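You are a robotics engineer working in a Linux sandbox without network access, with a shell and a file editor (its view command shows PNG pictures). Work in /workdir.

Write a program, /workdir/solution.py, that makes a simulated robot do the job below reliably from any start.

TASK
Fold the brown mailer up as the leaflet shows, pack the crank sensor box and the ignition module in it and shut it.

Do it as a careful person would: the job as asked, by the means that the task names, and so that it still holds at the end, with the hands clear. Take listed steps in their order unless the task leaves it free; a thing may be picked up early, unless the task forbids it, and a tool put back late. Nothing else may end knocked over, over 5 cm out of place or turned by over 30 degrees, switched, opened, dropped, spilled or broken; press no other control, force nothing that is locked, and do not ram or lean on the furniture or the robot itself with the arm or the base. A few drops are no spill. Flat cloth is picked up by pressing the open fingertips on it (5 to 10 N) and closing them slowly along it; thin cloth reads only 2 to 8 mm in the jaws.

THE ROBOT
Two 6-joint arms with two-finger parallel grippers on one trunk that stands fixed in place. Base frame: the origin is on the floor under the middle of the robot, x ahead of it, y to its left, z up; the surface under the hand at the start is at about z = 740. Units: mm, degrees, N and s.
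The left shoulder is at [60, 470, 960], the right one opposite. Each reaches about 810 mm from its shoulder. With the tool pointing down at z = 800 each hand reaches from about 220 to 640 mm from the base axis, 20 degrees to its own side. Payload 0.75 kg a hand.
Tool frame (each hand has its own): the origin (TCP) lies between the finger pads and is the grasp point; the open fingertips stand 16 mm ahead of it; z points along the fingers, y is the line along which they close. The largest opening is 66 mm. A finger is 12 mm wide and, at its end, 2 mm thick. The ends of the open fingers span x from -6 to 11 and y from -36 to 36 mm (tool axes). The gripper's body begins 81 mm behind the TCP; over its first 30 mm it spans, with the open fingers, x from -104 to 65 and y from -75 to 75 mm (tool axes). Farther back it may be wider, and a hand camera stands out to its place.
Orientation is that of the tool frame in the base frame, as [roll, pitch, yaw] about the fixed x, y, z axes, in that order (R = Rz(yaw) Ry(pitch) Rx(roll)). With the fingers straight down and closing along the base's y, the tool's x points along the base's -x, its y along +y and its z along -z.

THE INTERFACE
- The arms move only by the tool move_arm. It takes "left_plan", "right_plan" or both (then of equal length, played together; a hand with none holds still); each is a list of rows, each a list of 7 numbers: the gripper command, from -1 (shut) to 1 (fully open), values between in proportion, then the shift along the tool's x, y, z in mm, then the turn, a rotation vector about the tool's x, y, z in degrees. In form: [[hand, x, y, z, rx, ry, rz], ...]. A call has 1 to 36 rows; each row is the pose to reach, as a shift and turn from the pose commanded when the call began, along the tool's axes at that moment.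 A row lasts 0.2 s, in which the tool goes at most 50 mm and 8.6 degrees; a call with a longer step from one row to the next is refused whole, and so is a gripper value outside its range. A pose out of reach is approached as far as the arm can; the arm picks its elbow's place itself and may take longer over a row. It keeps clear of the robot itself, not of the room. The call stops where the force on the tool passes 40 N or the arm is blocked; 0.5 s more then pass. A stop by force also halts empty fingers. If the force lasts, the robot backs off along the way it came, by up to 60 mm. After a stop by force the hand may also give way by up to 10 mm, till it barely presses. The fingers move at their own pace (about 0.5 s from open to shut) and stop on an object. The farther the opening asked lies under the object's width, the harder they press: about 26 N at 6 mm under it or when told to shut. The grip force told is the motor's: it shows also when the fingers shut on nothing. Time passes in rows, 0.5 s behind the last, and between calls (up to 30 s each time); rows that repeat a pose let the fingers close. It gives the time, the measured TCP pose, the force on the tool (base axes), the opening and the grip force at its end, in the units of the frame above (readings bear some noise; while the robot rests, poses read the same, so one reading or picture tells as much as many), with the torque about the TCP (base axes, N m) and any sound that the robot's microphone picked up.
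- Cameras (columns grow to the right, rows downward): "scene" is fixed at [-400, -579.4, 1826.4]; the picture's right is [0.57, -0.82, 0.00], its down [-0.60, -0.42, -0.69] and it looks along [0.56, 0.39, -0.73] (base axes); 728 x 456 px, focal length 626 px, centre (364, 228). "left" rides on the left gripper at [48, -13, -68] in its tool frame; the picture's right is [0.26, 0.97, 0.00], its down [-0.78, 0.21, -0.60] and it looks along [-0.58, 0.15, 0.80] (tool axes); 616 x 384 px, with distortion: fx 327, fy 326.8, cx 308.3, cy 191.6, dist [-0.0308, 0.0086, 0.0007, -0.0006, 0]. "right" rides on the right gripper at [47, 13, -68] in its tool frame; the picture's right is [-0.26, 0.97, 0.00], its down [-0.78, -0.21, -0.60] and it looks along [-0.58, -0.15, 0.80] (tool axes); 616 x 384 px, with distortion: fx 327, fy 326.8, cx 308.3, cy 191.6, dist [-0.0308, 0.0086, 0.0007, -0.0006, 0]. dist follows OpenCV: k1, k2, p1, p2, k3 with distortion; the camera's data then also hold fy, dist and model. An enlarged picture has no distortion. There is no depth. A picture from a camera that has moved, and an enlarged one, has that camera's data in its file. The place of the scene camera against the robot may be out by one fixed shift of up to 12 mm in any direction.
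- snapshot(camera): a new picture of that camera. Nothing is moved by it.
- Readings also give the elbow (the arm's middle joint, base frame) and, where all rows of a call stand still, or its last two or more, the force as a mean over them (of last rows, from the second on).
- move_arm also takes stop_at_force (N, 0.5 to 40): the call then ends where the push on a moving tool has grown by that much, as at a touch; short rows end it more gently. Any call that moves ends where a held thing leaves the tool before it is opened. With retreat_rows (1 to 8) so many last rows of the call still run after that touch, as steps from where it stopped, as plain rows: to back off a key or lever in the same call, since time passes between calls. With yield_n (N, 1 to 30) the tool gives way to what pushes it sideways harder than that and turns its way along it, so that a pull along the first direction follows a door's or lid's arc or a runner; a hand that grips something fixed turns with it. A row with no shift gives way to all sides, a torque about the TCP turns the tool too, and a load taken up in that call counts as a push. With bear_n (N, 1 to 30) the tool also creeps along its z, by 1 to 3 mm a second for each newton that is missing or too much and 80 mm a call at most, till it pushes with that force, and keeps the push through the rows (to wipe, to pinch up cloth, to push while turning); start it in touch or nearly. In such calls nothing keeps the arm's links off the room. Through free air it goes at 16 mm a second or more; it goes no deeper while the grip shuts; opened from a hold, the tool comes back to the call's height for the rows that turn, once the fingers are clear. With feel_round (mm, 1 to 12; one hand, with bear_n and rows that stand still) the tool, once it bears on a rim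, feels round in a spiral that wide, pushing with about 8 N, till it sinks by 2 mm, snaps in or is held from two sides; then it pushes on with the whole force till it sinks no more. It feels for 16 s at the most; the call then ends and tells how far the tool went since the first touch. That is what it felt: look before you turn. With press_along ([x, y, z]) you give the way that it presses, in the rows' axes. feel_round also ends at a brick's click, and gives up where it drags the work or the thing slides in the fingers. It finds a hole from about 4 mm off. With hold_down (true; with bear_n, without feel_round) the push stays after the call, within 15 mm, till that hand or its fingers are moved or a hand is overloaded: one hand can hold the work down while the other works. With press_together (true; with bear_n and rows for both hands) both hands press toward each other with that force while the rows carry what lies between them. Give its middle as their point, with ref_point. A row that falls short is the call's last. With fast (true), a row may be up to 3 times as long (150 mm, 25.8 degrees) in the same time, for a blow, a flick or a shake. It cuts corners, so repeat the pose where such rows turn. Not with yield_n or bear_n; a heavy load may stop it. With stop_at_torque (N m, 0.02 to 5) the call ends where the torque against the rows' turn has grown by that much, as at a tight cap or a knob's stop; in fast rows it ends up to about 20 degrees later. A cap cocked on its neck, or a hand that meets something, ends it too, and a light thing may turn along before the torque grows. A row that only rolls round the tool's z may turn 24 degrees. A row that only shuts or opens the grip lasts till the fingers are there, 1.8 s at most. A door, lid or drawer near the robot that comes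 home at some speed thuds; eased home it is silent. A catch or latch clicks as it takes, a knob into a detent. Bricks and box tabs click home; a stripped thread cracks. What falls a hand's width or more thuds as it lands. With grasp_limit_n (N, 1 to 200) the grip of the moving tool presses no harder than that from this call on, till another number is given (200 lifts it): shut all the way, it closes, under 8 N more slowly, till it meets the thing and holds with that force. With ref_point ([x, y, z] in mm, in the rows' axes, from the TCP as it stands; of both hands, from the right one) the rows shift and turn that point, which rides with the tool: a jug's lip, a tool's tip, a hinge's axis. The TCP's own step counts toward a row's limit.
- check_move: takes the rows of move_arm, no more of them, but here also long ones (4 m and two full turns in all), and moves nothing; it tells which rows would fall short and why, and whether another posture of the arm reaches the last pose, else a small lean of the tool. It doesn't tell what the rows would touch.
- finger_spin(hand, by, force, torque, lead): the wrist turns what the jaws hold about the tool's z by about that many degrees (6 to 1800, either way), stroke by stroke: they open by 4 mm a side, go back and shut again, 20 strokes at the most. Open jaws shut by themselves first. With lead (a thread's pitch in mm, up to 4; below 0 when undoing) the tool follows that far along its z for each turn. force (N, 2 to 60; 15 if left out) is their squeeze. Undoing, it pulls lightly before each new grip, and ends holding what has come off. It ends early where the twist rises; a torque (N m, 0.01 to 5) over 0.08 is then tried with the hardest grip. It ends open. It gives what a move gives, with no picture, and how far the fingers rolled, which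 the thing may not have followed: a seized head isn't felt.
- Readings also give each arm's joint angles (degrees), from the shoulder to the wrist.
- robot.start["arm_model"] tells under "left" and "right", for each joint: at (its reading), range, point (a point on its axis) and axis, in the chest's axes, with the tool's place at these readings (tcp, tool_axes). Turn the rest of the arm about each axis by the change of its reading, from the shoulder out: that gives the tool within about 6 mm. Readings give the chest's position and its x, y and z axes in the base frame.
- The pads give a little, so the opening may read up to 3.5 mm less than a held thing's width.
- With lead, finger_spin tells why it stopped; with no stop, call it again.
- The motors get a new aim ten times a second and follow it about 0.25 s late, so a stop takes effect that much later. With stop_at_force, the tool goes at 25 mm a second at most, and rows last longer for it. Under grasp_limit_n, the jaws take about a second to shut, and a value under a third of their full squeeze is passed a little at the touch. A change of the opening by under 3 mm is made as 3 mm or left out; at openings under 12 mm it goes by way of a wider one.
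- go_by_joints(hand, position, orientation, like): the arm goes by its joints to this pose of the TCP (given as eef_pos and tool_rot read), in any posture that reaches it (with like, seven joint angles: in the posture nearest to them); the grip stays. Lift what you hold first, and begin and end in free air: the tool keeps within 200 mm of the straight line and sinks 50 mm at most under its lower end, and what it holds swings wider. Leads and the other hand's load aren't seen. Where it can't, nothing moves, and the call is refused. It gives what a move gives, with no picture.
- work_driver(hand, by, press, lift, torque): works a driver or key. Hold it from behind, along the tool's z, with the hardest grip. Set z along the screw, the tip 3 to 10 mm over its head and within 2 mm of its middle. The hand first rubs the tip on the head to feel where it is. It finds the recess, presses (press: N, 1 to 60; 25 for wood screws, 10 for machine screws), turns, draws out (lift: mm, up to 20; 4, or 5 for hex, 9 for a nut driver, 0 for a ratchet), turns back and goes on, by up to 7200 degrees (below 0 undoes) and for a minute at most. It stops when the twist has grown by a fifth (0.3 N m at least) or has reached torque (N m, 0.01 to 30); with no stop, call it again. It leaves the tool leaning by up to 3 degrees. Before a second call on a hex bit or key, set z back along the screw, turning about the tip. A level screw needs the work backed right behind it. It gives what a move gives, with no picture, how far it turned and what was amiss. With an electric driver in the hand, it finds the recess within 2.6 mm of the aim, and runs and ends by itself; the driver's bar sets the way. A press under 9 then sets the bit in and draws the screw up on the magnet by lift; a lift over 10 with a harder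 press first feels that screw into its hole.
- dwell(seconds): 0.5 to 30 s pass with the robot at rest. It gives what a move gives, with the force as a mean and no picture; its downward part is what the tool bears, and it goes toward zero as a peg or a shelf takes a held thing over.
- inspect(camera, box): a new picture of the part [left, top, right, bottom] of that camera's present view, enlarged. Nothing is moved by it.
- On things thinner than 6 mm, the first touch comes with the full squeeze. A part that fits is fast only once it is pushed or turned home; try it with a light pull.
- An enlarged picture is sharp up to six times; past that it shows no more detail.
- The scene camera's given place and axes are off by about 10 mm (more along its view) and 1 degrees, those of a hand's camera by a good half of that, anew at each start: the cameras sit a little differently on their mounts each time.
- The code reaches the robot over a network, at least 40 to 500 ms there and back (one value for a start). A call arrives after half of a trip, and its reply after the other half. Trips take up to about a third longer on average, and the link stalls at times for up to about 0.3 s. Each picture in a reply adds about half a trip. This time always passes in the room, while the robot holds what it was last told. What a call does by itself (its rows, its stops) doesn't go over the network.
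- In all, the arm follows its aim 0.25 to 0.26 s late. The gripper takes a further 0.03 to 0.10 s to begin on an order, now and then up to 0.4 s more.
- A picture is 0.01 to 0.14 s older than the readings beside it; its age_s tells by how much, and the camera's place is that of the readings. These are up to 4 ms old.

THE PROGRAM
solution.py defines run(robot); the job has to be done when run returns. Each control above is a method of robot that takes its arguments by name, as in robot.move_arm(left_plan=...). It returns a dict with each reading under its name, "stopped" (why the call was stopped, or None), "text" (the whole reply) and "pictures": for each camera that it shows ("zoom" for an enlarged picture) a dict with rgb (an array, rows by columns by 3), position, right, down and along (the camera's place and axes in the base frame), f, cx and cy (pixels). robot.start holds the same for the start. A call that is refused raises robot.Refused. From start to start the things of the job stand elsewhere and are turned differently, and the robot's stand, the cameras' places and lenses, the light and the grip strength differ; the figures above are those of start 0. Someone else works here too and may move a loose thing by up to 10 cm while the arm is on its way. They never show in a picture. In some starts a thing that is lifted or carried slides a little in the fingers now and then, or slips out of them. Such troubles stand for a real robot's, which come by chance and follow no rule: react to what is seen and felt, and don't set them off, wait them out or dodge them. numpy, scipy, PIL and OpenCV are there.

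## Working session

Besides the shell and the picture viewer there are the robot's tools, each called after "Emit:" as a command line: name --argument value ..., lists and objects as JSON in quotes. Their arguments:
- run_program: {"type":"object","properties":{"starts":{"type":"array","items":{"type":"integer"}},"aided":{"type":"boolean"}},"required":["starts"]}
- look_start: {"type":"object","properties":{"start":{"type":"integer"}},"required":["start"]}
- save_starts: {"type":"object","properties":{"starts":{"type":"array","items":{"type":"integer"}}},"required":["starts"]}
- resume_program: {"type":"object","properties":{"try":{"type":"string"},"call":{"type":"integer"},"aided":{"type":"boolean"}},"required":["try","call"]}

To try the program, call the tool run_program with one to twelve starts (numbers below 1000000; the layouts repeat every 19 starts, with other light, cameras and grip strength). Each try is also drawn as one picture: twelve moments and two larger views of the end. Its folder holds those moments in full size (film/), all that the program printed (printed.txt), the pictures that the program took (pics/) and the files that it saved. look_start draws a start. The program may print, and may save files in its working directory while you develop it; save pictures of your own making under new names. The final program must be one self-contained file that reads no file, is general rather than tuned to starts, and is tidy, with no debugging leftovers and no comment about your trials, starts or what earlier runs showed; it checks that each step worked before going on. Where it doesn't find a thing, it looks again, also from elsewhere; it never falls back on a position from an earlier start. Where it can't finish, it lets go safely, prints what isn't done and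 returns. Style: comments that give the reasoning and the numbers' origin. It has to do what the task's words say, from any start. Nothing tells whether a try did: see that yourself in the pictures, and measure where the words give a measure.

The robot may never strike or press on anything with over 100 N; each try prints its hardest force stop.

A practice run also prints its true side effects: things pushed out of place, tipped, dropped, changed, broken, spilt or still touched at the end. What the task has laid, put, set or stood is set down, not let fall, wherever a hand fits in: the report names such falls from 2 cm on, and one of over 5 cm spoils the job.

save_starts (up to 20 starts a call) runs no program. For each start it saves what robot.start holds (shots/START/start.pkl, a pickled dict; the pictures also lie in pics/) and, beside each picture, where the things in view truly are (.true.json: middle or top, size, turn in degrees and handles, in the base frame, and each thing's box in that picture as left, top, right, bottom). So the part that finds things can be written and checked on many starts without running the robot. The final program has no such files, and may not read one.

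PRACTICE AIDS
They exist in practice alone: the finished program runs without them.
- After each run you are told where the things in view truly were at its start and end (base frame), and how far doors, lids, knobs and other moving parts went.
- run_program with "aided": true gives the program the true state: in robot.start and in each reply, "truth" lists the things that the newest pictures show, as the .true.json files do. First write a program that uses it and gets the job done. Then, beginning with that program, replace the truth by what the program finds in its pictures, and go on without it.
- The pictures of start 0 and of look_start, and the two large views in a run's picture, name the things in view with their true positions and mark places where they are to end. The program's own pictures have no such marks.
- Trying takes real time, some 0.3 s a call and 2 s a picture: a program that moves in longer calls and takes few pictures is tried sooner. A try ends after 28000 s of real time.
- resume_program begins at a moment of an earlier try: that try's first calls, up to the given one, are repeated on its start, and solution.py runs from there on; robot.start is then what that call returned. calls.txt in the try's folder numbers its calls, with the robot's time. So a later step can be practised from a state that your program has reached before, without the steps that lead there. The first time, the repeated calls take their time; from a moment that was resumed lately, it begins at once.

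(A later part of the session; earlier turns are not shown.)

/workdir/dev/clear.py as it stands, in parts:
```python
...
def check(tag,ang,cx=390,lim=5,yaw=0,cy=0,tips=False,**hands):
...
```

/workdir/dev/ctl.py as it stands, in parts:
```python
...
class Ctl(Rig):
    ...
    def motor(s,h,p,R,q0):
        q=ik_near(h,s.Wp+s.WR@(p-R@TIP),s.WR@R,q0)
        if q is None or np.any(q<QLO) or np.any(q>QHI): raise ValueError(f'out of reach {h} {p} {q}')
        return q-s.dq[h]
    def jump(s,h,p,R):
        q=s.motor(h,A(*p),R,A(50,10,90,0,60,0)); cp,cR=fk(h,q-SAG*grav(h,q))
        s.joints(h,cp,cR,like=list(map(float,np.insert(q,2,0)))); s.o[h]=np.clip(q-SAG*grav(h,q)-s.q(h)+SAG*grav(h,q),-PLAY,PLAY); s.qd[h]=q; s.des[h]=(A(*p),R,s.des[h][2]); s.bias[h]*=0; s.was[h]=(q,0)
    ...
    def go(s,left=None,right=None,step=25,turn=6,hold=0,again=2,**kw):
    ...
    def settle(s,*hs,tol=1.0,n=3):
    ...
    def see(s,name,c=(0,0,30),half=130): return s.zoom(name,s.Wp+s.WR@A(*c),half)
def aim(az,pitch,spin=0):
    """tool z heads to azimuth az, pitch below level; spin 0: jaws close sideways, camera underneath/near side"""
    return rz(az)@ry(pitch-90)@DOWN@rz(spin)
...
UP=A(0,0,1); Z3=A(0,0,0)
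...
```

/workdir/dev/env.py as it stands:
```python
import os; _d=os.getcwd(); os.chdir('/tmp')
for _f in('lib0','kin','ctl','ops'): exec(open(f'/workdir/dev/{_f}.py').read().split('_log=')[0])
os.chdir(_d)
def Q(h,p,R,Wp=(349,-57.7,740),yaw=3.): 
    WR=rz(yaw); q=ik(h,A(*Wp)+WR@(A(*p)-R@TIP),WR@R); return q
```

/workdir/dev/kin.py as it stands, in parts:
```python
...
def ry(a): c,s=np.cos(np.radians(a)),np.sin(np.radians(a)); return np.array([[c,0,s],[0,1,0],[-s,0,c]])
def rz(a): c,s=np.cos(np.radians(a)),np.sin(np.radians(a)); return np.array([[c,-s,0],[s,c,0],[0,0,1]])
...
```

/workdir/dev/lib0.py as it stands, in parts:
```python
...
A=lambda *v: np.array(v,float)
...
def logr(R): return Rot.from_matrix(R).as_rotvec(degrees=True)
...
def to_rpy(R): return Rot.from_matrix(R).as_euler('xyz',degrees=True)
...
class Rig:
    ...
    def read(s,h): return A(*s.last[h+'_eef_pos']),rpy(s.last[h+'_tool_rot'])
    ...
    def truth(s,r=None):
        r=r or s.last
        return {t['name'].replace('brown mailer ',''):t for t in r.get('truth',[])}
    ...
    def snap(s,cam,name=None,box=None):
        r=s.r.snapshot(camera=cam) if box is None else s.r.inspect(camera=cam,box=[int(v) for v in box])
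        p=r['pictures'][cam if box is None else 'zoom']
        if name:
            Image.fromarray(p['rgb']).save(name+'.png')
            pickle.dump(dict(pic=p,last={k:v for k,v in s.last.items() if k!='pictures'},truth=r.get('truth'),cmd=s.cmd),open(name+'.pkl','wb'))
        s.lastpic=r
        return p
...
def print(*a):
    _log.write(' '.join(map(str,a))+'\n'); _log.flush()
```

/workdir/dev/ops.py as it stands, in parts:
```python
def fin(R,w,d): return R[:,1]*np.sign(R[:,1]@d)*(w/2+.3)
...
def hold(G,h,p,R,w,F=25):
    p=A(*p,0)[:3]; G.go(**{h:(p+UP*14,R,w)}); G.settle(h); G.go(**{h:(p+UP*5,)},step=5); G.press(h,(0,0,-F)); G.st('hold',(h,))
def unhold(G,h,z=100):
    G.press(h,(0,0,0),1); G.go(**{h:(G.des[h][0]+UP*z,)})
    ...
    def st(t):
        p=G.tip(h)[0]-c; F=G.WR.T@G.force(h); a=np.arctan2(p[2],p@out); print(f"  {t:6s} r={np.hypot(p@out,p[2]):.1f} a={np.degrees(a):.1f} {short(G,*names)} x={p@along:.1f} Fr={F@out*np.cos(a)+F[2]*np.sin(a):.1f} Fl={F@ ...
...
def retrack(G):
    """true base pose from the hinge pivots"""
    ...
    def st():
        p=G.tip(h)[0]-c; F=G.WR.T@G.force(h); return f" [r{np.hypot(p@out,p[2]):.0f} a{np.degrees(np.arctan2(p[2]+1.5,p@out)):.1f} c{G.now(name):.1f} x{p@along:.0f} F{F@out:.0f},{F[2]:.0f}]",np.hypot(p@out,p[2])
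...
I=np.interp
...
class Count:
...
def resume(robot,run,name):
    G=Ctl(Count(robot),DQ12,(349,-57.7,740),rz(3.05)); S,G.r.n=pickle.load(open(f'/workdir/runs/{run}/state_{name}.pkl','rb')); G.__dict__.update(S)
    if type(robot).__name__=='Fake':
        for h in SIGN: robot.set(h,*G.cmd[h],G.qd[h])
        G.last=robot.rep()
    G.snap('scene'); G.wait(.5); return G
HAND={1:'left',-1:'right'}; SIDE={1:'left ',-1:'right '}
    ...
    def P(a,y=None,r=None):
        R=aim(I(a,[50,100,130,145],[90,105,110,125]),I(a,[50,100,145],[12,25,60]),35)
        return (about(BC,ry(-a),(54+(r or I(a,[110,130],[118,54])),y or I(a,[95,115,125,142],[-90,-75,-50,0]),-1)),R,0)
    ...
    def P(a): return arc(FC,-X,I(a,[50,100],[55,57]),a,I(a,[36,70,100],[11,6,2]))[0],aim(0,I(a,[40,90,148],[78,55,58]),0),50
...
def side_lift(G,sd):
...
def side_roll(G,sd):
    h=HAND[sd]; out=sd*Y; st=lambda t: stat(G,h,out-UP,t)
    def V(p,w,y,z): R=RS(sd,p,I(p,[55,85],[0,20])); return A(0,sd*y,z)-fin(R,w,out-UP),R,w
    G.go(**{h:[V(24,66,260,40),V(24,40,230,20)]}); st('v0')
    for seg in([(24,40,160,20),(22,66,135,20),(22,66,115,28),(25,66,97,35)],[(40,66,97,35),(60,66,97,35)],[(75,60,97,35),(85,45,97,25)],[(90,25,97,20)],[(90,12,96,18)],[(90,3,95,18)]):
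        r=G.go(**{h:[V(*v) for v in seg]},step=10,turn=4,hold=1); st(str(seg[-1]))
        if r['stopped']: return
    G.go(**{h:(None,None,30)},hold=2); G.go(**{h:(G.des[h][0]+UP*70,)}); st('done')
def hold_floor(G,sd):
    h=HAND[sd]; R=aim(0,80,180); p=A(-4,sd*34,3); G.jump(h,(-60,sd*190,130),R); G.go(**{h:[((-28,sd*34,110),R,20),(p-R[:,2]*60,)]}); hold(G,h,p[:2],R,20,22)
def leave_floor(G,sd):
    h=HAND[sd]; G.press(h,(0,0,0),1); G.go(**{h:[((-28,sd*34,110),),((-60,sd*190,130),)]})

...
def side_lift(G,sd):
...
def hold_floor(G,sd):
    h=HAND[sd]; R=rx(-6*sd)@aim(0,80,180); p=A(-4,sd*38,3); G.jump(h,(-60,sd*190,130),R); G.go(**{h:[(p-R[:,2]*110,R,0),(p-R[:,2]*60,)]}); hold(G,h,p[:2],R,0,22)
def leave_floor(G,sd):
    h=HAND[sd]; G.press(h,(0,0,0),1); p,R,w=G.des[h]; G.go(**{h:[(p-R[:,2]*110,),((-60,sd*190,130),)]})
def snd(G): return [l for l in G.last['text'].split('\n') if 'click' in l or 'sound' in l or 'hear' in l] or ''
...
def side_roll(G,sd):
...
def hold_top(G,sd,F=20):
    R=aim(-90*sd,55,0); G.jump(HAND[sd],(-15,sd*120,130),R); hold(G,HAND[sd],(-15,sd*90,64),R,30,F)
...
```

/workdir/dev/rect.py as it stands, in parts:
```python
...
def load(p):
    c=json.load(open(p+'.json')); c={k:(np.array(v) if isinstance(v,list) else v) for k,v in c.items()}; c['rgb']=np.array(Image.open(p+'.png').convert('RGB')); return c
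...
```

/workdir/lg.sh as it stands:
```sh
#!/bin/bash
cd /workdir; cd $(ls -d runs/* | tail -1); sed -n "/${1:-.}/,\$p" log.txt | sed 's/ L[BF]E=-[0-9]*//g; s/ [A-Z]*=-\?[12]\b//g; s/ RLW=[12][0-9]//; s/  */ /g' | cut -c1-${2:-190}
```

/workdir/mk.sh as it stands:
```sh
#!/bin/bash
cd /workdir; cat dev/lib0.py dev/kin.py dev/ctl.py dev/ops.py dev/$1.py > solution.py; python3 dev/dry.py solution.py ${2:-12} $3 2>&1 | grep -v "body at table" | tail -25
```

View /tmp/m.png

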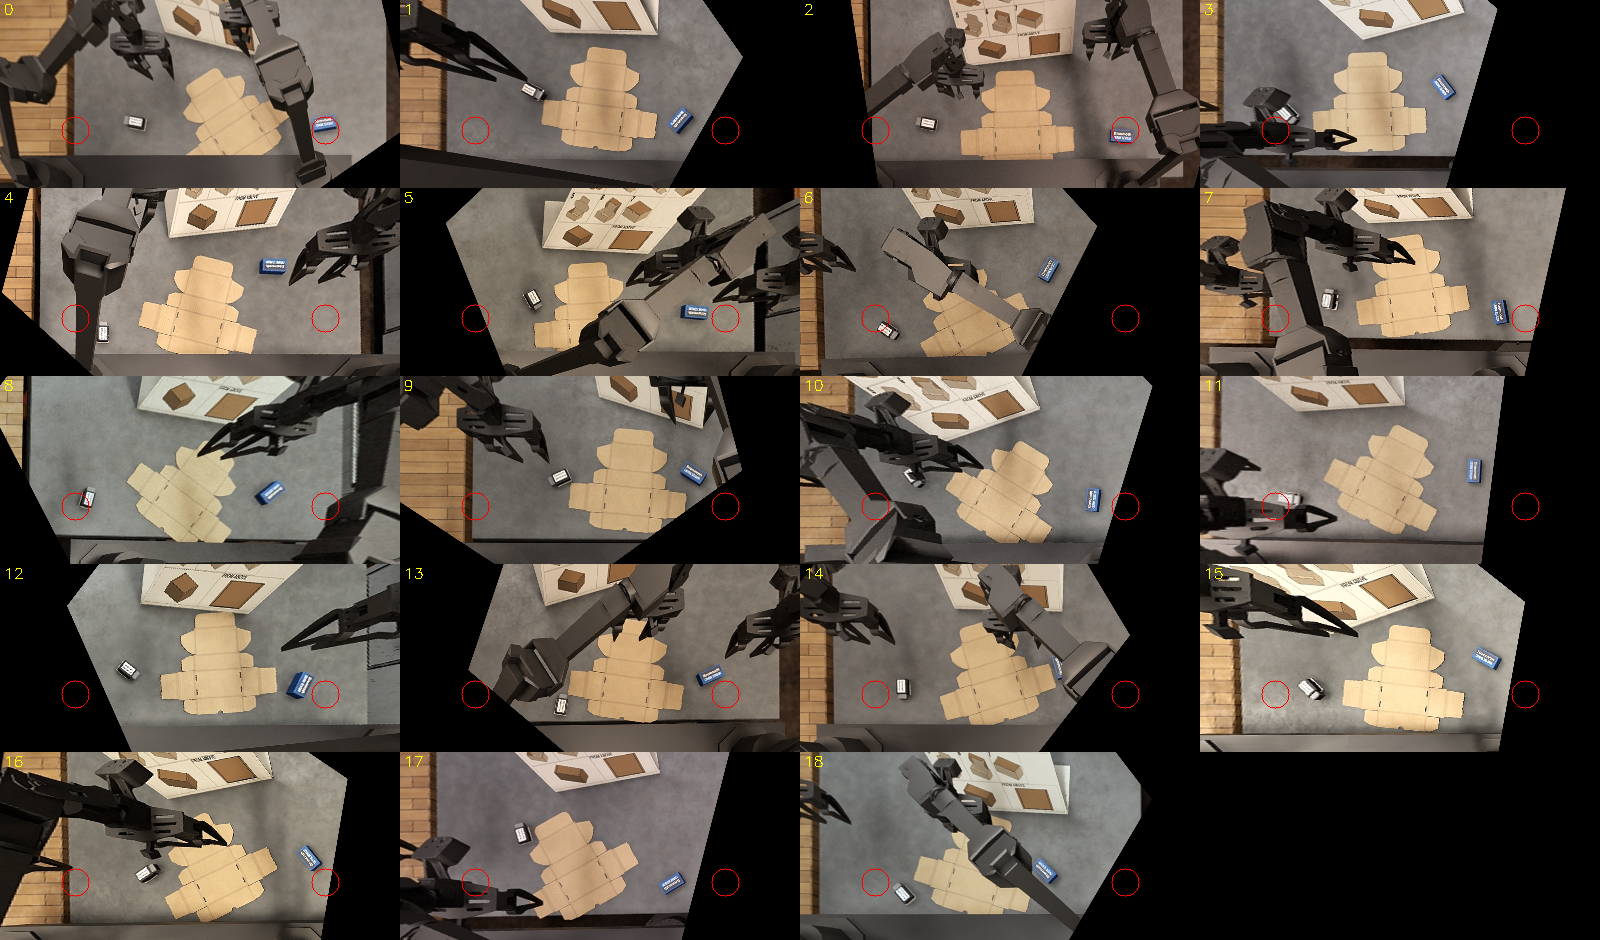

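```bash
cd /workdir
cat >> dev/ops.py <<'E'
def item(G,name):
    t=G.truth()[name]; return G.WR.T@(A(*t['centre'])-G.Wp)*A(1,1,0),t['yaw']-to_rpy(G.WR)[2]
def best_down(G,h,p,yaw):
    c=[aim(yaw+k,90,0) for k in(0,180)]
    def cost(R):
        try: return abs(G.motor(h,A(*p),R,A(50,10,90,0,60,0))[5])
        except ValueError: return 1e3
    return min(c,key=cost)
def pick(G,h,name,z=5):
    p,yaw=item(G,name); R=best_down(G,h,p,yaw); G.jump(h,p+UP*110,R); G.go(**{h:(p+UP*35,R,66)}); G.settle(h); G.go(**{h:(p+UP*z,)},step=10); G.settle(h)
    G.go(**{h:(None,None,0)},hold=3,grasp_limit_n=8); G.st('grip',(h,)); print(G.last[h+'_gripper_force']); G.go(**{h:(p+UP*100,)}); G.st('lifted',(h,))
def put(G,h,p,R,z=5,gap=10):
    G.go(**{h:(p+UP*(z+15),R)}); G.settle(h); G.go(**{h:(p+UP*(z-1),)},step=5,hold=1); G.st('down',(h,))
    G.go(**{h:(None,None,G.last[h+'_gripper_width']+gap)},hold=2,grasp_limit_n=200); G.go(**{h:(p-R[:,2]*100,)})
def park(G,h,name,p):
    pick(G,h,name); R0=G.des[h][1]; R=min((aim(k,90,0) for k in(0,180)),key=lambda R:np.linalg.norm(logr(R0.T@R))); G.go(**{h:(A(*p,100),R)}); put(G,h,A(*p,0),R)
E
cat > dev/e23.py <<'E'
def run(robot):
    G=resume(robot,'043_start12','rollR'); unhold(G,'left',80); G.go(left=((0,300,160),)); G.snap('scene'); retrack(G)
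    park(G,'left','ignition module',(-60,440)); G.snap('scene')
    hold_floor(G,-1); side_lift(G,1); leave_floor(G,-1); hold_top(G,-1); retrack(G); G.mark('liftL'); side_roll(G,1); unhold(G,'right',80)
    G.go(left=((0,200,160),),right=((0,-200,160),)); G.snap('scene'); retrack(G); G.mark('rollL'); G.see('end',(0,0,90),150)
E
./mk.sh e23
```

```text
!! call 32: hands near (np.float64(15.0), (np.int64(3), np.int64(55)))
dry ok 54 calls 100 s
```

Emit:
resume_program --try "043_start12" --call 204 --aided true

```text
start 12: the program ran to its end; ended at 516 s after 69 calls; force stops 1, the hardest at 44 N; side effects: none; picture: runs/045_start12/film.png
truly, at the start (base frame, mm): brown mailer middle [349.0, -58.0, 741.0], turned -87.0 degrees; crank sensor box middle [336.0, -364.0, 749.0], turned 153.0 degrees; brown mailer inside top [353.0, -57.0, 743.0], turned -87.0 degrees; ignition module middle [399.0, 300.0, 748.0], turned -128.0 degrees; brown mailer left wall top middle [340.0, 102.0, 742.0], turned to -0.0 degrees (shut 90.0, open 0.0); brown mailer left outer wall middle [342.0, 67.0, 742.0], turned to -0.0 degrees (shut 90.0, open 0.0); brown mailer left inner wall middle [338.0, 136.0, 742.0], turned to -0.0 degrees (shut 90.0, open 0.0); brown mailer left front ear middle [259.0, 51.0, 742.0], turned to -0.0 degrees (shut 90.0, open 0.0); brown mailer left back ear middle [427.0, 60.0, 741.0], turned to 0.0 degrees (shut 90.0, open 0.0); brown mailer front wall middle [264.0, -62.0, 741.0], turned to 0.0 degrees (shut 90.0, open 0.0); brown mailer back wall middle [434.0, -53.0, 741.0], turned to -0.0 degrees (shut 90.0, open 0.0); brown mailer left lid wing middle [513.0, 57.0, 741.0], turned to 0.0 degrees (shut 90.0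, open 0.0); brown mailer right inner wall middle [359.0, -252.0, 741.0], turned to -0.0 degrees (shut 90.0, open 0.0); brown mailer right wall top middle [358.0, -217.0, 741.0], turned to -0.0 degrees (shut 90.0, open 0.0); brown mailer right outer wall middle [356.0, -183.0, 741.0], turned to -0.0 degrees (shut 90.0, open 0.0); brown mailer right front ear middle [271.0, -176.0, 741.0], turned to -0.0 degrees (shut 90.0, open 0.0)
truly, at the end (base frame, mm): brown mailer middle [444.0, -71.0, 741.0], turned -88.0 degrees; crank sensor box middle [336.0, -364.0, 749.0], turned 153.0 degrees; brown mailer inside top [448.0, -71.0, 743.0], turned -88.0 degrees; ignition module middle [405.0, 140.0, 748.0], turned -127.0 degrees; brown mailer right lid wing middle [508.0, -175.0, 857.0], turned to -2.6 degrees (shut 90.0, open 0.0); brown mailer right wall top middle [447.0, -162.0, 804.0], turned to 94.0 degrees (shut 90.0, open 0.0); brown mailer left inner wall middle [439.0, 77.0, 825.0], turned to 7.9 degrees (shut 90.0, open 0.0); brown mailer tuck flap middle [508.0, -69.0, 937.0], turned to -0.9 degrees (shut 90.0, open 0.0); brown mailer right outer wall middle [447.0, -165.0, 773.0], turned to 89.6 degrees (shut 90.0, open 0.0); brown mailer right inner wall middle [447.0, -158.0, 773.0], turned to 85.3 degrees (shut 90.0, open 0.0); brown mailer lid middle [503.0, -70.0, 857.0], turned to -1.0 degrees (shut 90.0, open 0.0); brown mailer left wall top middle [440.0, 63.0, 793.0], turned to 8.9 degrees (shut 90.0, open 0.0); brown mailer left lid wing middle [500.0, 36.0, 857.0], turned to 0.7 degrees (shut 90.0, open 0.0); brown mailer left outer wall middle [441.0, 42.0, 766.0], turned to 50.9 degrees (shut 90.0, open 0.0); brown mailer front wall middle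 [389.0, -73.0, 773.0], turned to 88.1 degrees (shut 90.0, open 0.0); brown mailer left front ear middle [410.0, 16.0, 772.0], turned to 92.3 degrees (shut 90.0, open 0.0)
truly, parts that move: brown mailer left wall top turns from 90 (shut) to 0 (open) degrees: -0 at the start, -0 to 16.3 on the way, 8.9 at the end; brown mailer left outer wall turns from 90 (shut) to 0 (open) degrees: -0 at the start, -0.1 to 91 on the way, 50.9 at the end; brown mailer left inner wall turns from 90 (shut) to 0 (open) degrees: -0 at the start, -0.9 to 21.9 on the way, 7.9 at the end; brown mailer left front ear turns from 90 (shut) to 0 (open) degrees: -0 at the start, -0 to 109.6 on the way, 92.3 at the end; brown mailer left back ear turns from 90 (shut) to 0 (open) degrees: 0 at the start, 0 to 109.9 on the way, 88.4 at the end; brown mailer front wall turns from 90 (shut) to 0 (open) degrees: 0 at the start, 0 to 88.1 on the way, 88.1 at the end; brown mailer back wall turns from 90 (shut) to 0 (open) degrees: -0 at the start, -0 to 88.1 on the way, 88 at the end; brown mailer left lid wing turns from 90 (shut) to 0 (open) degrees: 0 at the start, 0 to 0.7 on the way, 0.7 at the end
```

```bash
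cd /workdir; ./lg.sh
```

```text
 retrack [-0.1 -0.5 0. ] 0.3
grip t=424 | L [ 2.7 303.5 4.8] e=[-0.2 1.7 -0.2] F=[ 1. -1. -0.] w=48 B[0 0 2]/-0/0 BW=88 FW=88 RBE=90 RFE=90 RIW=99 ROW=90 RWT=80
5.1
 STOP stopped in row 3 (left hand): the held thing left the tool; the commanded pose is now the measured one
lifted t=427 | L [ 3.2 301.8 99.6] e=[ 0.4 -0. -0.4] F=[ 1. 0. -2.] w=16 B[0 0 2]/-0/0 BW=88 FW=88 RBE=90 RFE=90 RIW=99 ROW=90 RWT=80
down t=435 | L [-60.2 440.6 2.9] e=[-0.2 0.6 -1.1] F=[1. 0. 2.] w=0 B[0 0 2]/-0/0 BW=88 FW=88 LBE=88 LFE=90 RBE=90 RFE=90 RIW=99 ROW=90 RWT=80
hold t=448 | R [ -4.2 -37.9 4. ] e=[-0.2 0.1 -1. ] F=[ 2. 3. 20.] w=0 B[0 0 1]/-0/0 BW=88 FW=88 LBE=88 LFE=90 RFE=90 RIW=99 ROW=90 RWT=80
 edge tip=[ 1.5 222. 0.8] F=[-0. 10. -1.] w=66.0 B[ 0 -1 1]/-0/0 BW=88 FW=88 LBE=88 LFE=90 RFE=90 RIW=99 ROW=90 RWT=80 
 a15 tip=[ 0.8 213.3 32. ] F=[-1. 9. -0.] w=66.0 B[-1 -1 1]/-0/0 BW=88 FW=88 LBE=88 LFE=90 LIW=16 LWT=15 RFE=90 RIW=99 ROW=90 RWT=80 
 a31 tip=[ -3.5 188.1 59.5] F=[ 1. 1. -1.] w=66.0 B[-1 -1 1]/-0/0 BW=88 FW=88 LBE=88 LFE=90 LIW=22 LOW=18 LWT=15 RFE=90 RIW=99 ROW=90 RWT=80 
 curl tip=[ 5.7 237.6 14.4] F=[ 1. 2. 22.] w=62.8 B[-1 -1 1]/-0/0 BW=88 FW=88 LBE=88 LFE=90 LIW=8 LOW=3 LWT=3 RFE=90 RIW=99 ROW=90 RWT=80 
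 under tip=[ 11.4 197.9 14.3] F=[-2. 8. 27.] w=46.8 B[-1 -1 1]/-0/0 BW=88 FW=88 LBE=88 LFE=90 LIW=9 LOW=4 LWT=4 RFE=90 RIW=99 ROW=90 RWT=80 
 L40 tip=[ -5.1 157. 64.1] F=[ 1. 2. -3.] w=45.2 B[-1 -1 1]/-0/0 BW=88 FW=88 LBE=88 LFE=90 LIW=14 LOW=38 LWT=10 RFE=90 RIW=99 ROW=90 RWT=80 
 L94 tip=[10.9 78.6 81.8] F=[-6. 19. 12.] w=47.6 B[ 4 -8 1]/-1/0 BW=88 FW=88 LBE=108 LFE=108 LOW=91 LWT=16 RFE=90 RIW=99 ROW=90 RWT=80 
 rest tip=[ -6.3 230.6 57.6] F=[ 1. -1. -1.] w=45.2 B[ 4 -8 1]/-1/0 BW=88 FW=88 LBE=88 LFE=92 LIW=7 LOW=43 LWT=5 RFE=90 RIW=99 ROW=90 RWT=80 
hold t=501 | R [-15. -89.3 69.2] e=[0. 0.7 0.2] F=[ 1. 2. 20.] w=30 B[ 5 -7 3]/-1/1 BW=88 FW=88 LFE=92 LIW=7 LOW=43 LWT=5 RFE=90 RIW=92 ROW=90 RWT=88
 retrack [ 4.7 -6.8 0. ] -1.4
MARK liftL 264
 w41 tip=[ 24.7 118.1 43.2] F=[-1. 15. 8.] w=40.8 B[ 15 -12 1]/-10/0 BW=88 FW=88 LBE=103 LFE=103 LIW=7 LOW=91 LWT=5 RFE=90 RIW=85 RLW=-7 ROW=90 RWT=94 
 STOP stopped in row 11 (left hand): the force on the tool passed its limit at 44 N (the readings are from after the stop); the commanded pose is now the measured one
 w29 tip=[ 36.5 112.5 59.7] F=[ 1. -0. 3.] w=34.0 B[ 20 -18 2]/-13/0 BW=88 FW=88 LBE=101 LFE=101 LIW=11 LOW=91 LWT=16 L=-3 RFE=90 RIW=85 RLW=-8 ROW=90 RWT=94 
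 retrack [ 22.9 -64.2 0. ] -0.1
MARK rollL 271
```

```bash
cd /workdir; python3 - <<'E'
import pickle
L=pickle.load(open('runs/045_start12/moves.pkl','rb'))
for c,r in L[2:11]:
    t={x['name']:x for x in r.get('truth',[])}.get('ignition module')
    print(r['time'],r['left_eef_pos'],r['left_gripper_width'],r['left_gripper_force'],r['left_ft_force'],r['stopped'],r.get('heard'),t and (t['centre'],t['yaw'],t['tilt']))
E
sed -n 1,16p runs/045_start12/calls.txt | cut -c1-220; grep -n "" runs/045_start12/calls.txt | sed -n 205,220p | cut -c1-250
```

```text
409.5 [396.9, 305.6, 915.8] 66.0 0.1 [2.8, -1.1, -1.6] None None ([399.0, 300.0, 748.0], -128.0, 0)
414.1 [398.0, 306.3, 791.6] 66.0 0.1 [0.6, 0.5, 1.1] None None ([399.0, 300.0, 748.0], -128.0, 0)
415.2 [397.8, 305.4, 789.2] 66.0 0.0 [-2.0, 1.3, 1.2] None None ([399.0, 300.0, 748.0], -128.0, 0)
416.2 [398.7, 304.7, 789.6] 66.0 0.0 [-0.4, -0.3, -2.6] None None ([399.0, 300.0, 748.0], -128.0, 0)
417.2 [399.7, 305.9, 790.6] 66.0 0.0 [-0.5, -0.4, -2.4] None None ([399.0, 300.0, 748.0], -128.0, 0)
418.4 [398.2, 306.3, 761.7] 66.0 0.1 [1.4, -0.5, 2.0] None None ([399.0, 300.0, 748.0], -128.0, 0)
419.5 [398.0, 306.6, 760.0] 66.0 0.0 [-2.3, 0.8, 0.6] None None ([399.0, 300.0, 748.0], -128.0, 0)
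420.5 [400.1, 304.4, 761.2] 66.0 0.1 [1.2, 0.0, -2.0] None None ([399.0, 300.0, 748.0], -128.0, 0)
421.5 [399.6, 305.5, 761.1] 66.0 0.2 [2.6, -1.5, -1.6] None None ([399.0, 300.0, 748.0], -128.0, 0)
1 1.7 s go_by_joints
2 3.0 s go_by_joints
3 3.1 s snapshot
4 5.0 s go_by_joints
5 6.7 s go_by_joints
6 8.3 s move_arm
7 9.3 s move_arm
8 10.4 s move_arm
9 11.4 s move_arm
10 12.4 s move_arm
11 14.2 s move_arm
12 15.0 s move_arm
13 16.0 s move_arm
14 17.1 s move_arm
15 19.6 s move_arm
16 27.3 s move_arm
205:205 403.7 s snapshot
206:206 404.9 s dwell
207:207 405.9 s move_arm
208:208 407.4 s move_arm
209:209 409.5 s move_arm
210:210 409.6 s snapshot
211:211 412.9 s go_by_joints
212:212 414.1 s move_arm
213:213 415.2 s move_arm
214:214 416.2 s move_arm
215:215 417.2 s move_arm
216:216 418.4 s move_arm
217:217 419.5 s move_arm
218:218 420.5 s move_arm
219:219 421.5 s move_arm
220:220 424.2 s move_arm
```

```bash
cd /workdir; python3 - <<'E'
import pickle
L=pickle.load(open('runs/045_start12/moves.pkl','rb'))
for c,r in L[11:16]:
    t={x['name']:x for x in r.get('truth',[])}.get('ignition module')
    print(r['time'],r['left_eef_pos'],r['left_tool_rot'],r['left_gripper_width'],r['left_gripper_force'],r['left_ft_force'],r['stopped'],r.get('heard'),t and (t['centre'],t['yaw'],t['tilt']))
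E
ls runs/045_start12/film runs/045_start12/pics; cat runs/045_start12/printed.txt | head -20 | cut -c1-300
```

```text
424.2 [398.7, 307.1, 760.8] [179.1, -0.2, -129.2] 47.8 5.1 [1.2, -1.3, -0.5] None None ([397.0, 302.0, 748.0], -127.0, 0)
425.6 [399.8, 306.6, 813.6] [179.2, -0.1, -129.2] 31.2 0.0 [-0.2, 0.5, -2.7] stopped in row 3 (left hand): the held thing left the tool; the commanded pose is now the measured one None ([396.0, 303.0, 748.0], -127.0, 0)
426.7 [399.4, 305.4, 855.5] [179.2, -0.2, -129.7] 16.2 0.1 [0.9, 0.3, -1.8] None None ([396.0, 303.0, 748.0], -127.0, 0)
429.1 [329.0, 435.8, 857.1] [179.9, -0.6, -178.1] 0.0 14.8 [3.4, -1.4, -1.2] None None ([396.0, 303.0, 748.0], -127.0, 0)
430.6 [326.6, 436.5, 776.2] [179.8, -1.1, -178.3] 0.0 14.8 [0.3, -1.0, 0.9] None None ([396.0, 303.0, 748.0], -127.0, 0)
runs/045_start12/film:
00_402s.png
01_404s.png
02_410s.png
03_432s.png
04_438s.png
05_463s.png
06_463s.png
07_488s.png
08_515s.png
09_515s.png
10_516s.png
11_516s.png

runs/045_start12/pics:
252_scene.json
252_scene.png
257_scene.json
257_scene.png
279_scene.json
279_scene.png
322_scene.json
322_scene.png
323_scene.json
323_scene.png
324_zoom.json
324_zoom.png
```

```bash
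cd /workdir
cat >> dev/ops.py <<'E'
def pick(G,h,name,z=4,N=16):
    p,yaw=item(G,name); R=best_down(G,h,p,yaw); G.jump(h,p+UP*110,R); G.go(**{h:(p+UP*35,R,66)}); G.settle(h); G.go(**{h:(p+UP*z,)},step=10)
    G.go(**{h:(None,None,0)},hold=5,grasp_limit_n=N); G.st('grip',(h,)); print(G.last[h+'_gripper_force']); G.go(**{h:(p+UP*15,)},step=4); G.go(**{h:(p+UP*100,)}); G.wait(1); G.st('lifted',(h,)); print(G.last[h+'_gripper_force'],G.truth().get(name))
    assert G.last[h+'_gripper_width']>40 or type(G.r.r).__name__=='Fake'
E
./mk.sh e23
```

```text
!! call 34: hands near (np.float64(15.0), (np.int64(3), np.int64(55)))
dry ok 56 calls 103 s
```

Emit:
resume_program --try "043_start12" --call 204 --aided true

```text
start 12: the program ran to its end; ended at 522 s after 71 calls; force stops 0; side effects: none; picture: runs/046_start12/film.png
truly, at the start (base frame, mm): brown mailer middle [349.0, -58.0, 741.0], turned -87.0 degrees; crank sensor box middle [336.0, -364.0, 749.0], turned 153.0 degrees; brown mailer inside top [353.0, -57.0, 743.0], turned -87.0 degrees; ignition module middle [399.0, 300.0, 748.0], turned -128.0 degrees; brown mailer left wall top middle [340.0, 102.0, 742.0], turned to -0.0 degrees (shut 90.0, open 0.0); brown mailer left outer wall middle [342.0, 67.0, 742.0], turned to -0.0 degrees (shut 90.0, open 0.0); brown mailer left inner wall middle [338.0, 136.0, 742.0], turned to -0.0 degrees (shut 90.0, open 0.0); brown mailer left front ear middle [259.0, 51.0, 742.0], turned to -0.0 degrees (shut 90.0, open 0.0); brown mailer left back ear middle [427.0, 60.0, 741.0], turned to 0.0 degrees (shut 90.0, open 0.0); brown mailer front wall middle [264.0, -62.0, 741.0], turned to 0.0 degrees (shut 90.0, open 0.0); brown mailer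 back wall middle [434.0, -53.0, 741.0], turned to -0.0 degrees (shut 90.0, open 0.0); brown mailer left lid wing middle [513.0, 57.0, 741.0], turned to 0.0 degrees (shut 90.0, open 0.0); brown mailer right inner wall middle [359.0, -252.0, 741.0], turned to -0.0 degrees (shut 90.0, open 0.0); brown mailer right wall top middle [358.0, -217.0, 741.0], turned to -0.0 degrees (shut 90.0, open 0.0); brown mailer right outer wall middle [356.0, -183.0, 741.0], turned to -0.0 degrees (shut 90.0, open 0.0); brown mailer right front ear middle [271.0, -176.0, 741.0], turned to -0.0 degrees (shut 90.0, open 0.0)
truly, at the end (base frame, mm): brown mailer middle [416.0, -4.0, 741.0], turned -88.0 degrees; crank sensor box middle [336.0, -364.0, 749.0], turned 153.0 degrees; brown mailer inside top [420.0, -3.0, 743.0], turned -88.0 degrees; ignition module middle [327.0, 434.0, 748.0], turned -177.0 degrees; brown mailer right lid wing middle [475.0, -106.0, 857.0], turned to 0.3 degrees (shut 90.0, open 0.0); brown mailer left lid wing middle [467.0, 104.0, 857.0], turned to 0.7 degrees (shut 90.0, open 0.0); brown mailer left wall top middle [412.0, 87.0, 805.0], turned to 80.0 degrees (shut 90.0, open 0.0); brown mailer right wall top middle [419.0, -94.0, 805.0], turned to 79.8 degrees (shut 90.0, open 0.0); brown mailer left outer wall middle [412.0, 90.0, 773.0], turned to 89.6 degrees (shut 90.0, open 0.0); brown mailer right outer wall middle [420.0, -97.0, 773.0], turned to 89.6 degrees (shut 90.0, open 0.0); brown mailer left inner wall middle [413.0, 83.0, 775.0], turned to 99.2 degrees (shut 90.0, open 0.0); brown mailer left front ear middle [382.0, 85.0, 772.0], turned to 89.5 degrees (shut 90.0, open 0.0); brown mailer right inner wall middle [419.0, -90.0, 775.0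], turned to 99.4 degrees (shut 90.0, open 0.0); brown mailer left back ear middle [443.0, 88.0, 772.0], turned to 89.5 degrees (shut 90.0, open 0.0); brown mailer right back ear middle [450.0, -92.0, 772.0], turned to 89.5 degrees (shut 90.0, open 0.0); brown mailer tuck flap middle [473.0, -1.0, 937.0], turned to -0.9 degrees (shut 90.0, open 0.0)
truly, parts that move: brown mailer left wall top turns from 90 (shut) to 0 (open) degrees: -0 at the start, -0 to 99 on the way, 80 at the end; brown mailer left outer wall turns from 90 (shut) to 0 (open) degrees: -0 at the start, -0.1 to 90.4 on the way, 89.6 at the end; brown mailer left inner wall turns from 90 (shut) to 0 (open) degrees: -0 at the start, -0 to 110.3 on the way, 99.2 at the end; brown mailer left front ear turns from 90 (shut) to 0 (open) degrees: -0 at the start, -0 to 90.1 on the way, 89.5 at the end; brown mailer left back ear turns from 90 (shut) to 0 (open) degrees: 0 at the start, 0 to 90.1 on the way, 89.5 at the end; brown mailer front wall turns from 90 (shut) to 0 (open) degrees: 0 at the start, 0 to 89.3 on the way, 89.3 at the end; brown mailer back wall turns from 90 (shut) to 0 (open) degrees: -0 at the start, -0 to 89.4 on the way, 89.4 at the end; brown mailer left lid wing turns from 90 (shut) to 0 (open) degrees: 0 at the start, 0 to 0.7 on the way, 0.7 at the end
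```

```bash
cd /workdir; ./lg.sh
```

```text
 retrack [-0.1 -0.5 0. ] 0.3
grip t=421 | L [ 0.9 303.8 2.9] e=[-1.9 1.9 -1.1] F=[0. 0. 1.] w=48 B[0 0 2]/-0/0 BW=88 FW=88 RBE=90 RFE=90 RIW=99 ROW=90 RWT=80
14.1
lifted t=426 | L [ 1.2 303.1 98.9] e=[-1.6 1.3 -1.1] F=[ 0. -1. -3.] w=48 B[0 0 2]/-0/0 BW=88 FW=88 RBE=90 RFE=90 RIW=99 ROW=90 RWT=80
13.8 {'name': 'ignition module', 'centre': [395.0, 303.0, 845.0], 'size': [80.0, 48.0, 17.0], 'yaw': -128.0, 'tilt': 0, 'foot_top_z': [836.0, 853.0]}
down t=433 | L [-58.8 439. 3.8] e=[ 1.2 -1. -0.2] F=[0. 0. 1.] w=48 B[0 0 2]/-0/0 BW=88 FW=88 LBE=88 LFE=90 RBE=90 RFE=90 RIW=99 ROW=90 RWT=80
hold t=446 | R [ -3.7 -38.5 4. ] e=[ 0.3 -0.5 -1. ] F=[ 2. 4. 18.] w=0 B[0 0 1]/-0/0 BW=88 FW=88 LBE=88 LFE=90 RFE=90 RIW=99 ROW=90 RWT=80
 edge tip=[ 1.2 221.3 0.7] F=[-1. 11. -1.] w=66.0 B[-1 -1 1]/-0/0 BW=88 FW=88 LBE=88 LFE=90 RFE=90 RIW=99 ROW=90 RWT=80 
 a15 tip=[ 1.2 214.1 30.6] F=[-1. 8. 1.] w=66.0 B[-1 -1 1]/-0/0 BW=88 FW=88 LBE=88 LFE=90 LIW=15 LWT=14 RFE=90 RIW=99 ROW=90 RWT=80 
 a31 tip=[ -4.4 189.2 57.8] F=[-0. 1. -3.] w=66.0 B[-1 -1 1]/-0/0 BW=88 FW=88 LBE=88 LFE=90 LIW=23 LOW=17 LWT=15 RFE=90 RIW=99 ROW=90 RWT=80 
 curl tip=[ 1. 239.7 8.2] F=[-1. 0. -2.] w=66.0 B[-1 -1 1]/-0/0 BW=88 FW=88 LBE=88 LFE=90 LIW=8 LWT=3 RFE=90 RIW=99 ROW=90 RWT=80 
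 under tip=[ -0.2 194.5 5.1] F=[-3. 0. 1.] w=50.2 B[-1 -1 1]/-0/0 BW=88 FW=88 LBE=88 LFE=90 LIW=8 LOW=3 LWT=3 RFE=90 RIW=99 ROW=90 RWT=80 
 L40 tip=[ 1.5 153.7 78.8] F=[-1. 3. -2.] w=45.4 B[-1 -1 1]/-0/0 BW=88 FW=88 LBE=88 LFE=90 LIW=14 LOW=43 LWT=10 RFE=90 RIW=99 ROW=90 RWT=80 
 L94 tip=[ 2.2 63.9 93.6] F=[-3. 5. 2.] w=45.4 B[-1 -1 1]/-0/0 BW=88 FW=88 LBE=90 LFE=90 LIW=23 LOW=90 LWT=25 RFE=90 RIW=99 ROW=90 RWT=80 
 rest tip=[ 1. 229.6 70.3] F=[ 2. -1. -2.] w=45.2 B[-1 -1 1]/-0/0 BW=88 FW=88 LBE=88 LFE=90 LIW=10 LOW=50 LWT=12 RFE=90 RIW=99 ROW=90 RWT=80 
hold t=497 | R [-15.5 -90.5 67.8] e=[-0.5 -0.5 -1.2] F=[ 1. 1. 20.] w=30 B[ 0 -2 2]/1/0 BW=88 FW=88 LBE=88 LFE=90 LIW=10 LOW=50 LWT=12 RFE=90 RIW=99 ROW=90 RWT=80
 retrack [ 0. -1.5 0. ] 0.2
MARK liftL 260
 w41 tip=[ 4.4 94. 48.4] F=[0. 2. 1.] w=41.2 B[ 1 -1 1]/-1/0 BW=88 FW=88 LBE=90 LFE=90 LIW=21 LOW=90 LWT=66 RFE=90 RIW=99 ROW=90 RWT=80 
 w29 tip=[-1.8 94.8 22.7] F=[-1. 2. 3.] w=30.2 B[ 1 -1 1]/-1/0 BW=88 FW=88 LBE=90 LFE=90 LIW=55 LOW=90 LWT=99 RFE=90 RIW=99 ROW=90 RWT=80 
 p94 tip=[-1.5 93.6 25.6] F=[-3. 4. 2.] w=25.6 B[ 1 -1 2]/-1/0 BW=88 FW=88 LBE=90 LFE=90 LIW=60 LOW=90 LWT=99 RFE=90 RIW=99 ROW=90 RWT=80 
 sq tip=[ 0.6 91.9 27.1] F=[ 1. -2. 0.] w=8.6 B[ 2 -2 1]/-2/0 BW=88 FW=88 LBE=90 LFE=90 LIW=110 LOW=90 LWT=70 RFE=90 RIW=99 ROW=90 RWT=80 
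 light tip=[ 0.4 92.5 26.9] F=[ 3. -4. 0.] w=9.0 B[ 2 -2 1]/-2/0 BW=88 FW=88 LBE=90 LFE=90 LIW=110 LOW=90 LWT=70 RFE=90 RIW=99 ROW=90 RWT=80 
 extra {'heard': 'click, click'}
 down tip=[ 0.9 92.6 10.7] F=[ 2. -2. 7.] w=9.2 B[ 2 -2 1]/-2/0 BW=89 FW=89 LBE=90 LFE=90 LIW=100 LOW=90 LWT=80 RFE=90 RIW=99 ROW=90 RWT=80 ['click, click']
['heard: click, click']
 done tip=[ 1.9 103.3 80. ] F=[ 0. 0. -2.] w=26.4 B[ 2 -2 1]/-2/0 BW=89 FW=89 LBE=90 LFE=90 LIW=99 LOW=90 LWT=80 RFE=90 RIW=99 ROW=90 RWT=80 
 retrack [ 1.9 -0.8 0. ] -1.1
MARK rollL 273
```

```bash
cd /workdir
cat >> dev/ops.py <<'E'
def pick(G,h,name,z=6,N=16,pitch=90,spin=0):
    p,yaw=item(G,name)
    def cost(R):
        try: return abs(G.motor(h,p,R,A(50,10,90,0,60,0))[5])
        except ValueError: return 1e3
    R=min((aim(yaw+k,pitch,spin) for k in(0,180)),key=cost) if pitch==90 else aim((yaw+90)%180-90,pitch,spin)
    G.jump(h,p+UP*110,R); G.go(**{h:(p+UP*35,R,66)}); G.settle(h); G.go(**{h:(p+UP*z,)},step=10)
    G.go(**{h:(None,None,0)},hold=5,grasp_limit_n=N); G.go(**{h:(p+UP*15,)},step=4); G.go(**{h:(p+UP*110,)}); G.st('lifted',(h,)); print(G.last[h+'_gripper_force'],G.truth().get(name))
    assert G.last[h+'_gripper_width']>40 or type(G.r.r).__name__=='Fake'
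def pack(G,sd,name,N):
    h=HAND[sd]; R=aim(0,76,180); pick(G,h,name,6,N,76,180); p=A(2.5,sd*28,0)
    G.go(**{h:[(A(-70,sd*200,110),R),(A(-30,sd*28,100),),(p+UP*85,)]}); G.settle(h); G.go(**{h:(p+UP*20,)},step=12); G.settle(h)
    G.go(**{h:(p+UP*8,)},step=4,hold=1); G.st('in',(h,)); G.go(**{h:(None,None,G.last[h+'_gripper_width']+7)},hold=2,grasp_limit_n=200)
    G.go(**{h:[(p+UP*85,),(A(-50,sd*28,110),),(A(-70,sd*220,130),)]}); G.snap('scene'); t=G.truth(G.lastpic).get(name); print(t and (G.WR.T@(A(*t['centre'])-G.Wp),t['yaw'],t['tilt']))
def hold_top(G,sd,F=20,x=-18,w=44):
    R=aim(-90*sd,55,0); G.jump(HAND[sd],(x,sd*125,130),R); hold(G,HAND[sd],(x,sd*91,64),R,w,F)
LH=A(54,0,64.5)
def lidpt(phi,s,off=0): f=np.radians(phi); return LH+s*A(-np.cos(f),0,np.sin(f))+off*A(np.sin(f),0,np.cos(f))
def flappt(phi,t,r,off=0): return lidpt(phi,104.6)+lidpt(phi-t,r,off)-LH
def tuckpose(sd,t,w,y=68,phi=91): return flappt(phi,t,33)+Y*sd*y,ry(phi-90-t)@aim(-90*sd,0,180),w
def tuck(G,sd,top=120):
    h=HAND[sd]; P=lambda *a: tuckpose(sd,*a); G.jump(h,P(0,50,170)[0],P(0,50)[1]); G.go(**{h:P(0,50,110)}); G.settle(h); G.go(**{h:P(0,50)}); G.go(**{h:P(0,0)},hold=2); G.st('pinch',(h,))
    for seg in((5,10,20,30),(45,60,75,90),(105,top)): G.go(**{h:[P(t,0) for t in seg]},turn=5); G.st(f't{seg[-1]}',(h,))
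    G.wait(5); G.go(**{h:[P(t,0) for t in(105,90,top*.6)]}); G.go(**{h:P(top*.6,30)},hold=2); G.go(**{h:P(top*.6,30,180)}); G.st('tuck',(h,))
def wingpose(sd,e,gap=16):
    s,c=np.sin(np.radians(e)),np.cos(np.radians(e)); off=I(e,[-20,0,30,60],[9,9,5,2.5]); R=aim(-90*sd,27,0)
    p=A(55-40*s+off*c,sd*(82+40*c+off*s),112); w=max(55-p[0],0)+gap; return p-fin(R,w,-X),R,w
def wing(G,sd,top=150):
    h=HAND[sd]; P=lambda *a: wingpose(sd,*a); p,R,w=P(-25); G.jump(h,p+A(0,sd*70,20),R); G.go(**{h:(p+Y*sd*30,R,w)}); G.settle(h)
    G.go(**{h:[P(e) for e in np.arange(-25,121,14.5)]},step=10); G.st('w120',(h,)); G.go(**{h:[P(122,7),P(128,3),P(138,2),P(top,1)]},step=10); G.wait(5); G.st('wtop',(h,))
    G.go(**{h:[P(135,1),P(120,2),P(105,6),P(90),P(75)]+[(P(75)[0]+Y*sd*70,)]},step=15); G.st('wing',(h,))
def straddle(phi,t,cap=75,r=30,a=35):
    lo=flappt(phi,t,r,2); hi=lidpt(phi,104.6-a,2); d=hi-lo; w=np.linalg.norm(d); pitch=min(cap,90-np.degrees(np.arctan2(d[2],d[0])))
    R=aim(0,pitch,90); return lo-fin(R,w,-X),R,w
def lidpress(phi,pitch=80,w=66): R=aim(0,pitch,90); return lidpt(phi,69.6,2)-fin(R,w,X),R,w
def shut(G,h='right'):
    p,R,w=straddle(90,60); G.jump(h,p+A(-40,0,40),R); G.go(**{h:(p+UP*15,R,w)}); G.settle(h)
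    for seg in([(90,60),(90,75),(88,88),(80,92),(70,95)],[(60,98),(50,102),(42,108),(36,112)],[(32,112),(27,112),(22,110)]):
        G.go(**{h:[straddle(*s) for s in seg]},step=8,hold=1); G.st(str(seg[-1]),(h,))
    G.see('enter',(0,0,70),110)
    G.go(**{h:lidpress(21)},step=8); G.st('open',(h,)); G.go(**{h:[lidpress(f) for f in(15,10,5,0)]},step=5); G.st('down',(h,)); G.go(**{h:lidpress(-2)+(-12*UP,)}); G.wait(4); G.st('press',(h,)); print(snd(G))
    G.go(**{h:lidpress(10)+(Z3,)},step=5); G.go(**{h:(G.des[h][0]+UP*90,)}); G.st('off',(h,))
E
cat > /tmp/c.py <<'E'
exec(open('/workdir/dev/clear.py').read())
box0=dict(front=90,back=90,fearL=90,fearR=90,bearL=90,bearR=90,outerL=90,outerR=90,topL=80,topR=80,innerL=100,innerR=100)
H=lambda sd:(A(-18,sd*91,66),aim(-90*sd,55,0),44)
for sd in(1,-1):
  check('pack',box0,cx=415,**{HAND[sd]:(A(2.5,sd*28,9),aim(0,76,180),55)})
  for t in(0,30,60,90,105,120,130): check(f'tuck{sd} {t}',dict(box0,tuck=t),cx=415,**{HAND[sd]:tuckpose(sd,t,3,phi=90),HAND[-sd]:H(-sd)}); print('    ',Q(HAND[sd],*tuckpose(sd,t,3)[:2],(415,0,740),0))
  for e in(0,30,60,90,120,150): check(f'wing{sd} {e}',dict(box0,tuck=70,wingL=e if sd>0 else 88,wingR=e if sd<0 else 0),cx=415,**{HAND[sd]:wingpose(sd,e,16 if e<125 else 1),HAND[-sd]:H(-sd)})
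for f,t in[(90,60),(88,88),(70,95),(50,102),(36,112),(22,110)]:
    s=straddle(f,t); check(f'shut {f} w{s[2]:.0f}',dict(box0,lid=90-f,tuck=t,wingL=90,wingR=90),cx=415,right=s,left=H(1)); print('    ',Q('right',*s[:2],(415,0,740),0))
for f in(21,10,0): check(f'press {f}',dict(box0,lid=90-f,tuck=100,wingL=90,wingR=90),cx=415,right=lidpress(f),left=H(1))
E
python3 /tmp/c.py
```

```text
pack  l.fin-/innerL 4
tuck1 0 
     [ 24.4  40.1  94.8 107.7  73.   43.4]
tuck1 30 
     [ 25.2  38.9  98.5 109.1  73.3  10.8]
tuck1 60 
     [ 25.8  39.1 101.  110.4  73.8 -22.1]
tuck1 90  l.fin+/wingL 2
     [ 26.   40.9 101.7 111.2  74.5 -54.4]
tuck1 105  l.fin+/wingL -1
     [ 26.   42.1 101.2 111.4  74.8 -70.2]
tuck1 120  l.fin+/wingL -1
     [ 25.8  43.5 100.2 111.3  75.  -85.5]
tuck1 130  l.fin+/wingL -1
     [ 25.7  44.4  99.3 111.2  75.2 -95.5]
wing1 0  l.fin-/wingL 4
wing1 30 
wing1 60 
wing1 90 
wing1 120 
wing1 150  l.fin+/lid 3 l.fin+/wingL 4
pack  r.fin+/innerR 4
tuck-1 0 
     [ 24.4  40.1  94.8 107.7  73.   43.4]
tuck-1 30 
     [ 25.2  38.9  98.5 109.1  73.3  10.8]
tuck-1 60 
     [ 25.8  39.1 101.  110.4  73.8 -22.1]
tuck-1 90  r.fin-/wingR 2
     [ 26.   40.9 101.7 111.2  74.5 -54.4]
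tuck-1 105  r.fin-/wingR -1
     [ 26.   42.1 101.2 111.4  74.8 -70.2]
tuck-1 120  r.fin-/wingR -1
     [ 25.8  43.5 100.2 111.3  75.  -85.5]
tuck-1 130  r.fin-/wingR -1
     [ 25.7  44.4  99.3 111.2  75.2 -95.5]
wing-1 0  r.fin+/wingR 4
wing-1 30 
wing-1 60 
wing-1 90 
wing-1 120 
wing-1 150  r.fin-/lid 3 r.fin-/wingR 4
shut 90 w58  right:REACH
     None
shut 88 w50  HANDS cam 26
     [ 53.6  57.1  22.7 -12.   91.1 142.4]
shut 70 w47  HANDS cam 19
     [ 56.2  47.5  44.7 -12.6  79.5 147.6]
shut 50 w44  HANDS cam 15
     [ 58.4  44.6  56.  -13.4  71.9 151.7]
shut 36 w40  HANDS cam 25
     [ 59.1  44.9  60.4 -13.9  67.5 153.7]
shut 22 w41 
     [ 63.9  42.6  72.1 -29.6  56.3 168.6]
press 21 
press 10 
press 0 
```

```bash
cd /workdir; python3 - <<'E'
s=open('dev/ops.py').read()
s=s.replace("R=aim(-90*sd,55,0); G.jump(HAND[sd],(x,sd*125,130),R)","R=aim(-90*sd,42,0); G.jump(HAND[sd],(x,sd*125,130),R)")
s=s.replace("ry(phi-90-t)@aim(-90*sd,0,180),w","rz(sd*I(t,[45,100],[0,13]))@ry(phi-90-t)@aim(-90*sd,0,180),w")
s=s.replace("pitch=min(cap,90-","pitch=min(I(phi,[40,80],[72,55]),90-")
s=s.replace("def tuck(G,sd,top=120)","def tuck(G,sd,top=115)")
open('dev/ops.py','w').write(s)
E
sed -i 's/aim(-90\*sd,55,0),44/aim(-90*sd,42,0),44/' /tmp/c.py; python3 /tmp/c.py | grep -v '^ ' | grep -v '^wing' | awk 'NF>2'
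cat > dev/e24.py <<'E'
def run(robot):
    G=resume(robot,'046_start12','rollL'); G.go(left=((0,380,160),),right=((-40,-380,160),)); G.snap('left'); G.snap('right'); G.wait(.5)
    pack(G,1,'ignition module',16); G.snap('right'); G.wait(.5); pack(G,-1,'crank sensor box',12); retrack(G); G.mark('packed'); G.see('packed',(0,0,60),130)
    hold_top(G,-1); tuck(G,1); retrack(G); wing(G,1); unhold(G,'right',60); retrack(G); hold_top(G,1); retrack(G); wing(G,-1); retrack(G); G.mark('wings'); G.see('wings',(0,0,90),150)
    shut(G); unhold(G,'left',60); G.go(left=((0,200,160),),right=((-40,-200,160),)); G.snap('scene'); G.wait(10); G.st('end'); G.see('end',(0,0,60),130)
E
./mk.sh e24
```

```text
pack  l.fin-/innerL 4
tuck1 120  l.fin+/wingL 4
tuck1 130  l.fin+/wingL 1
pack  r.fin+/innerR 4
tuck-1 120  r.fin-/wingR 4
tuck-1 130  r.fin-/wingR 1
shut 90 w58  r.fin-/tuck 3
shut 88 w50 
shut 70 w47 
shut 50 w44 
shut 36 w40 
shut 22 w41 
dry ok 85 calls 160 s
```

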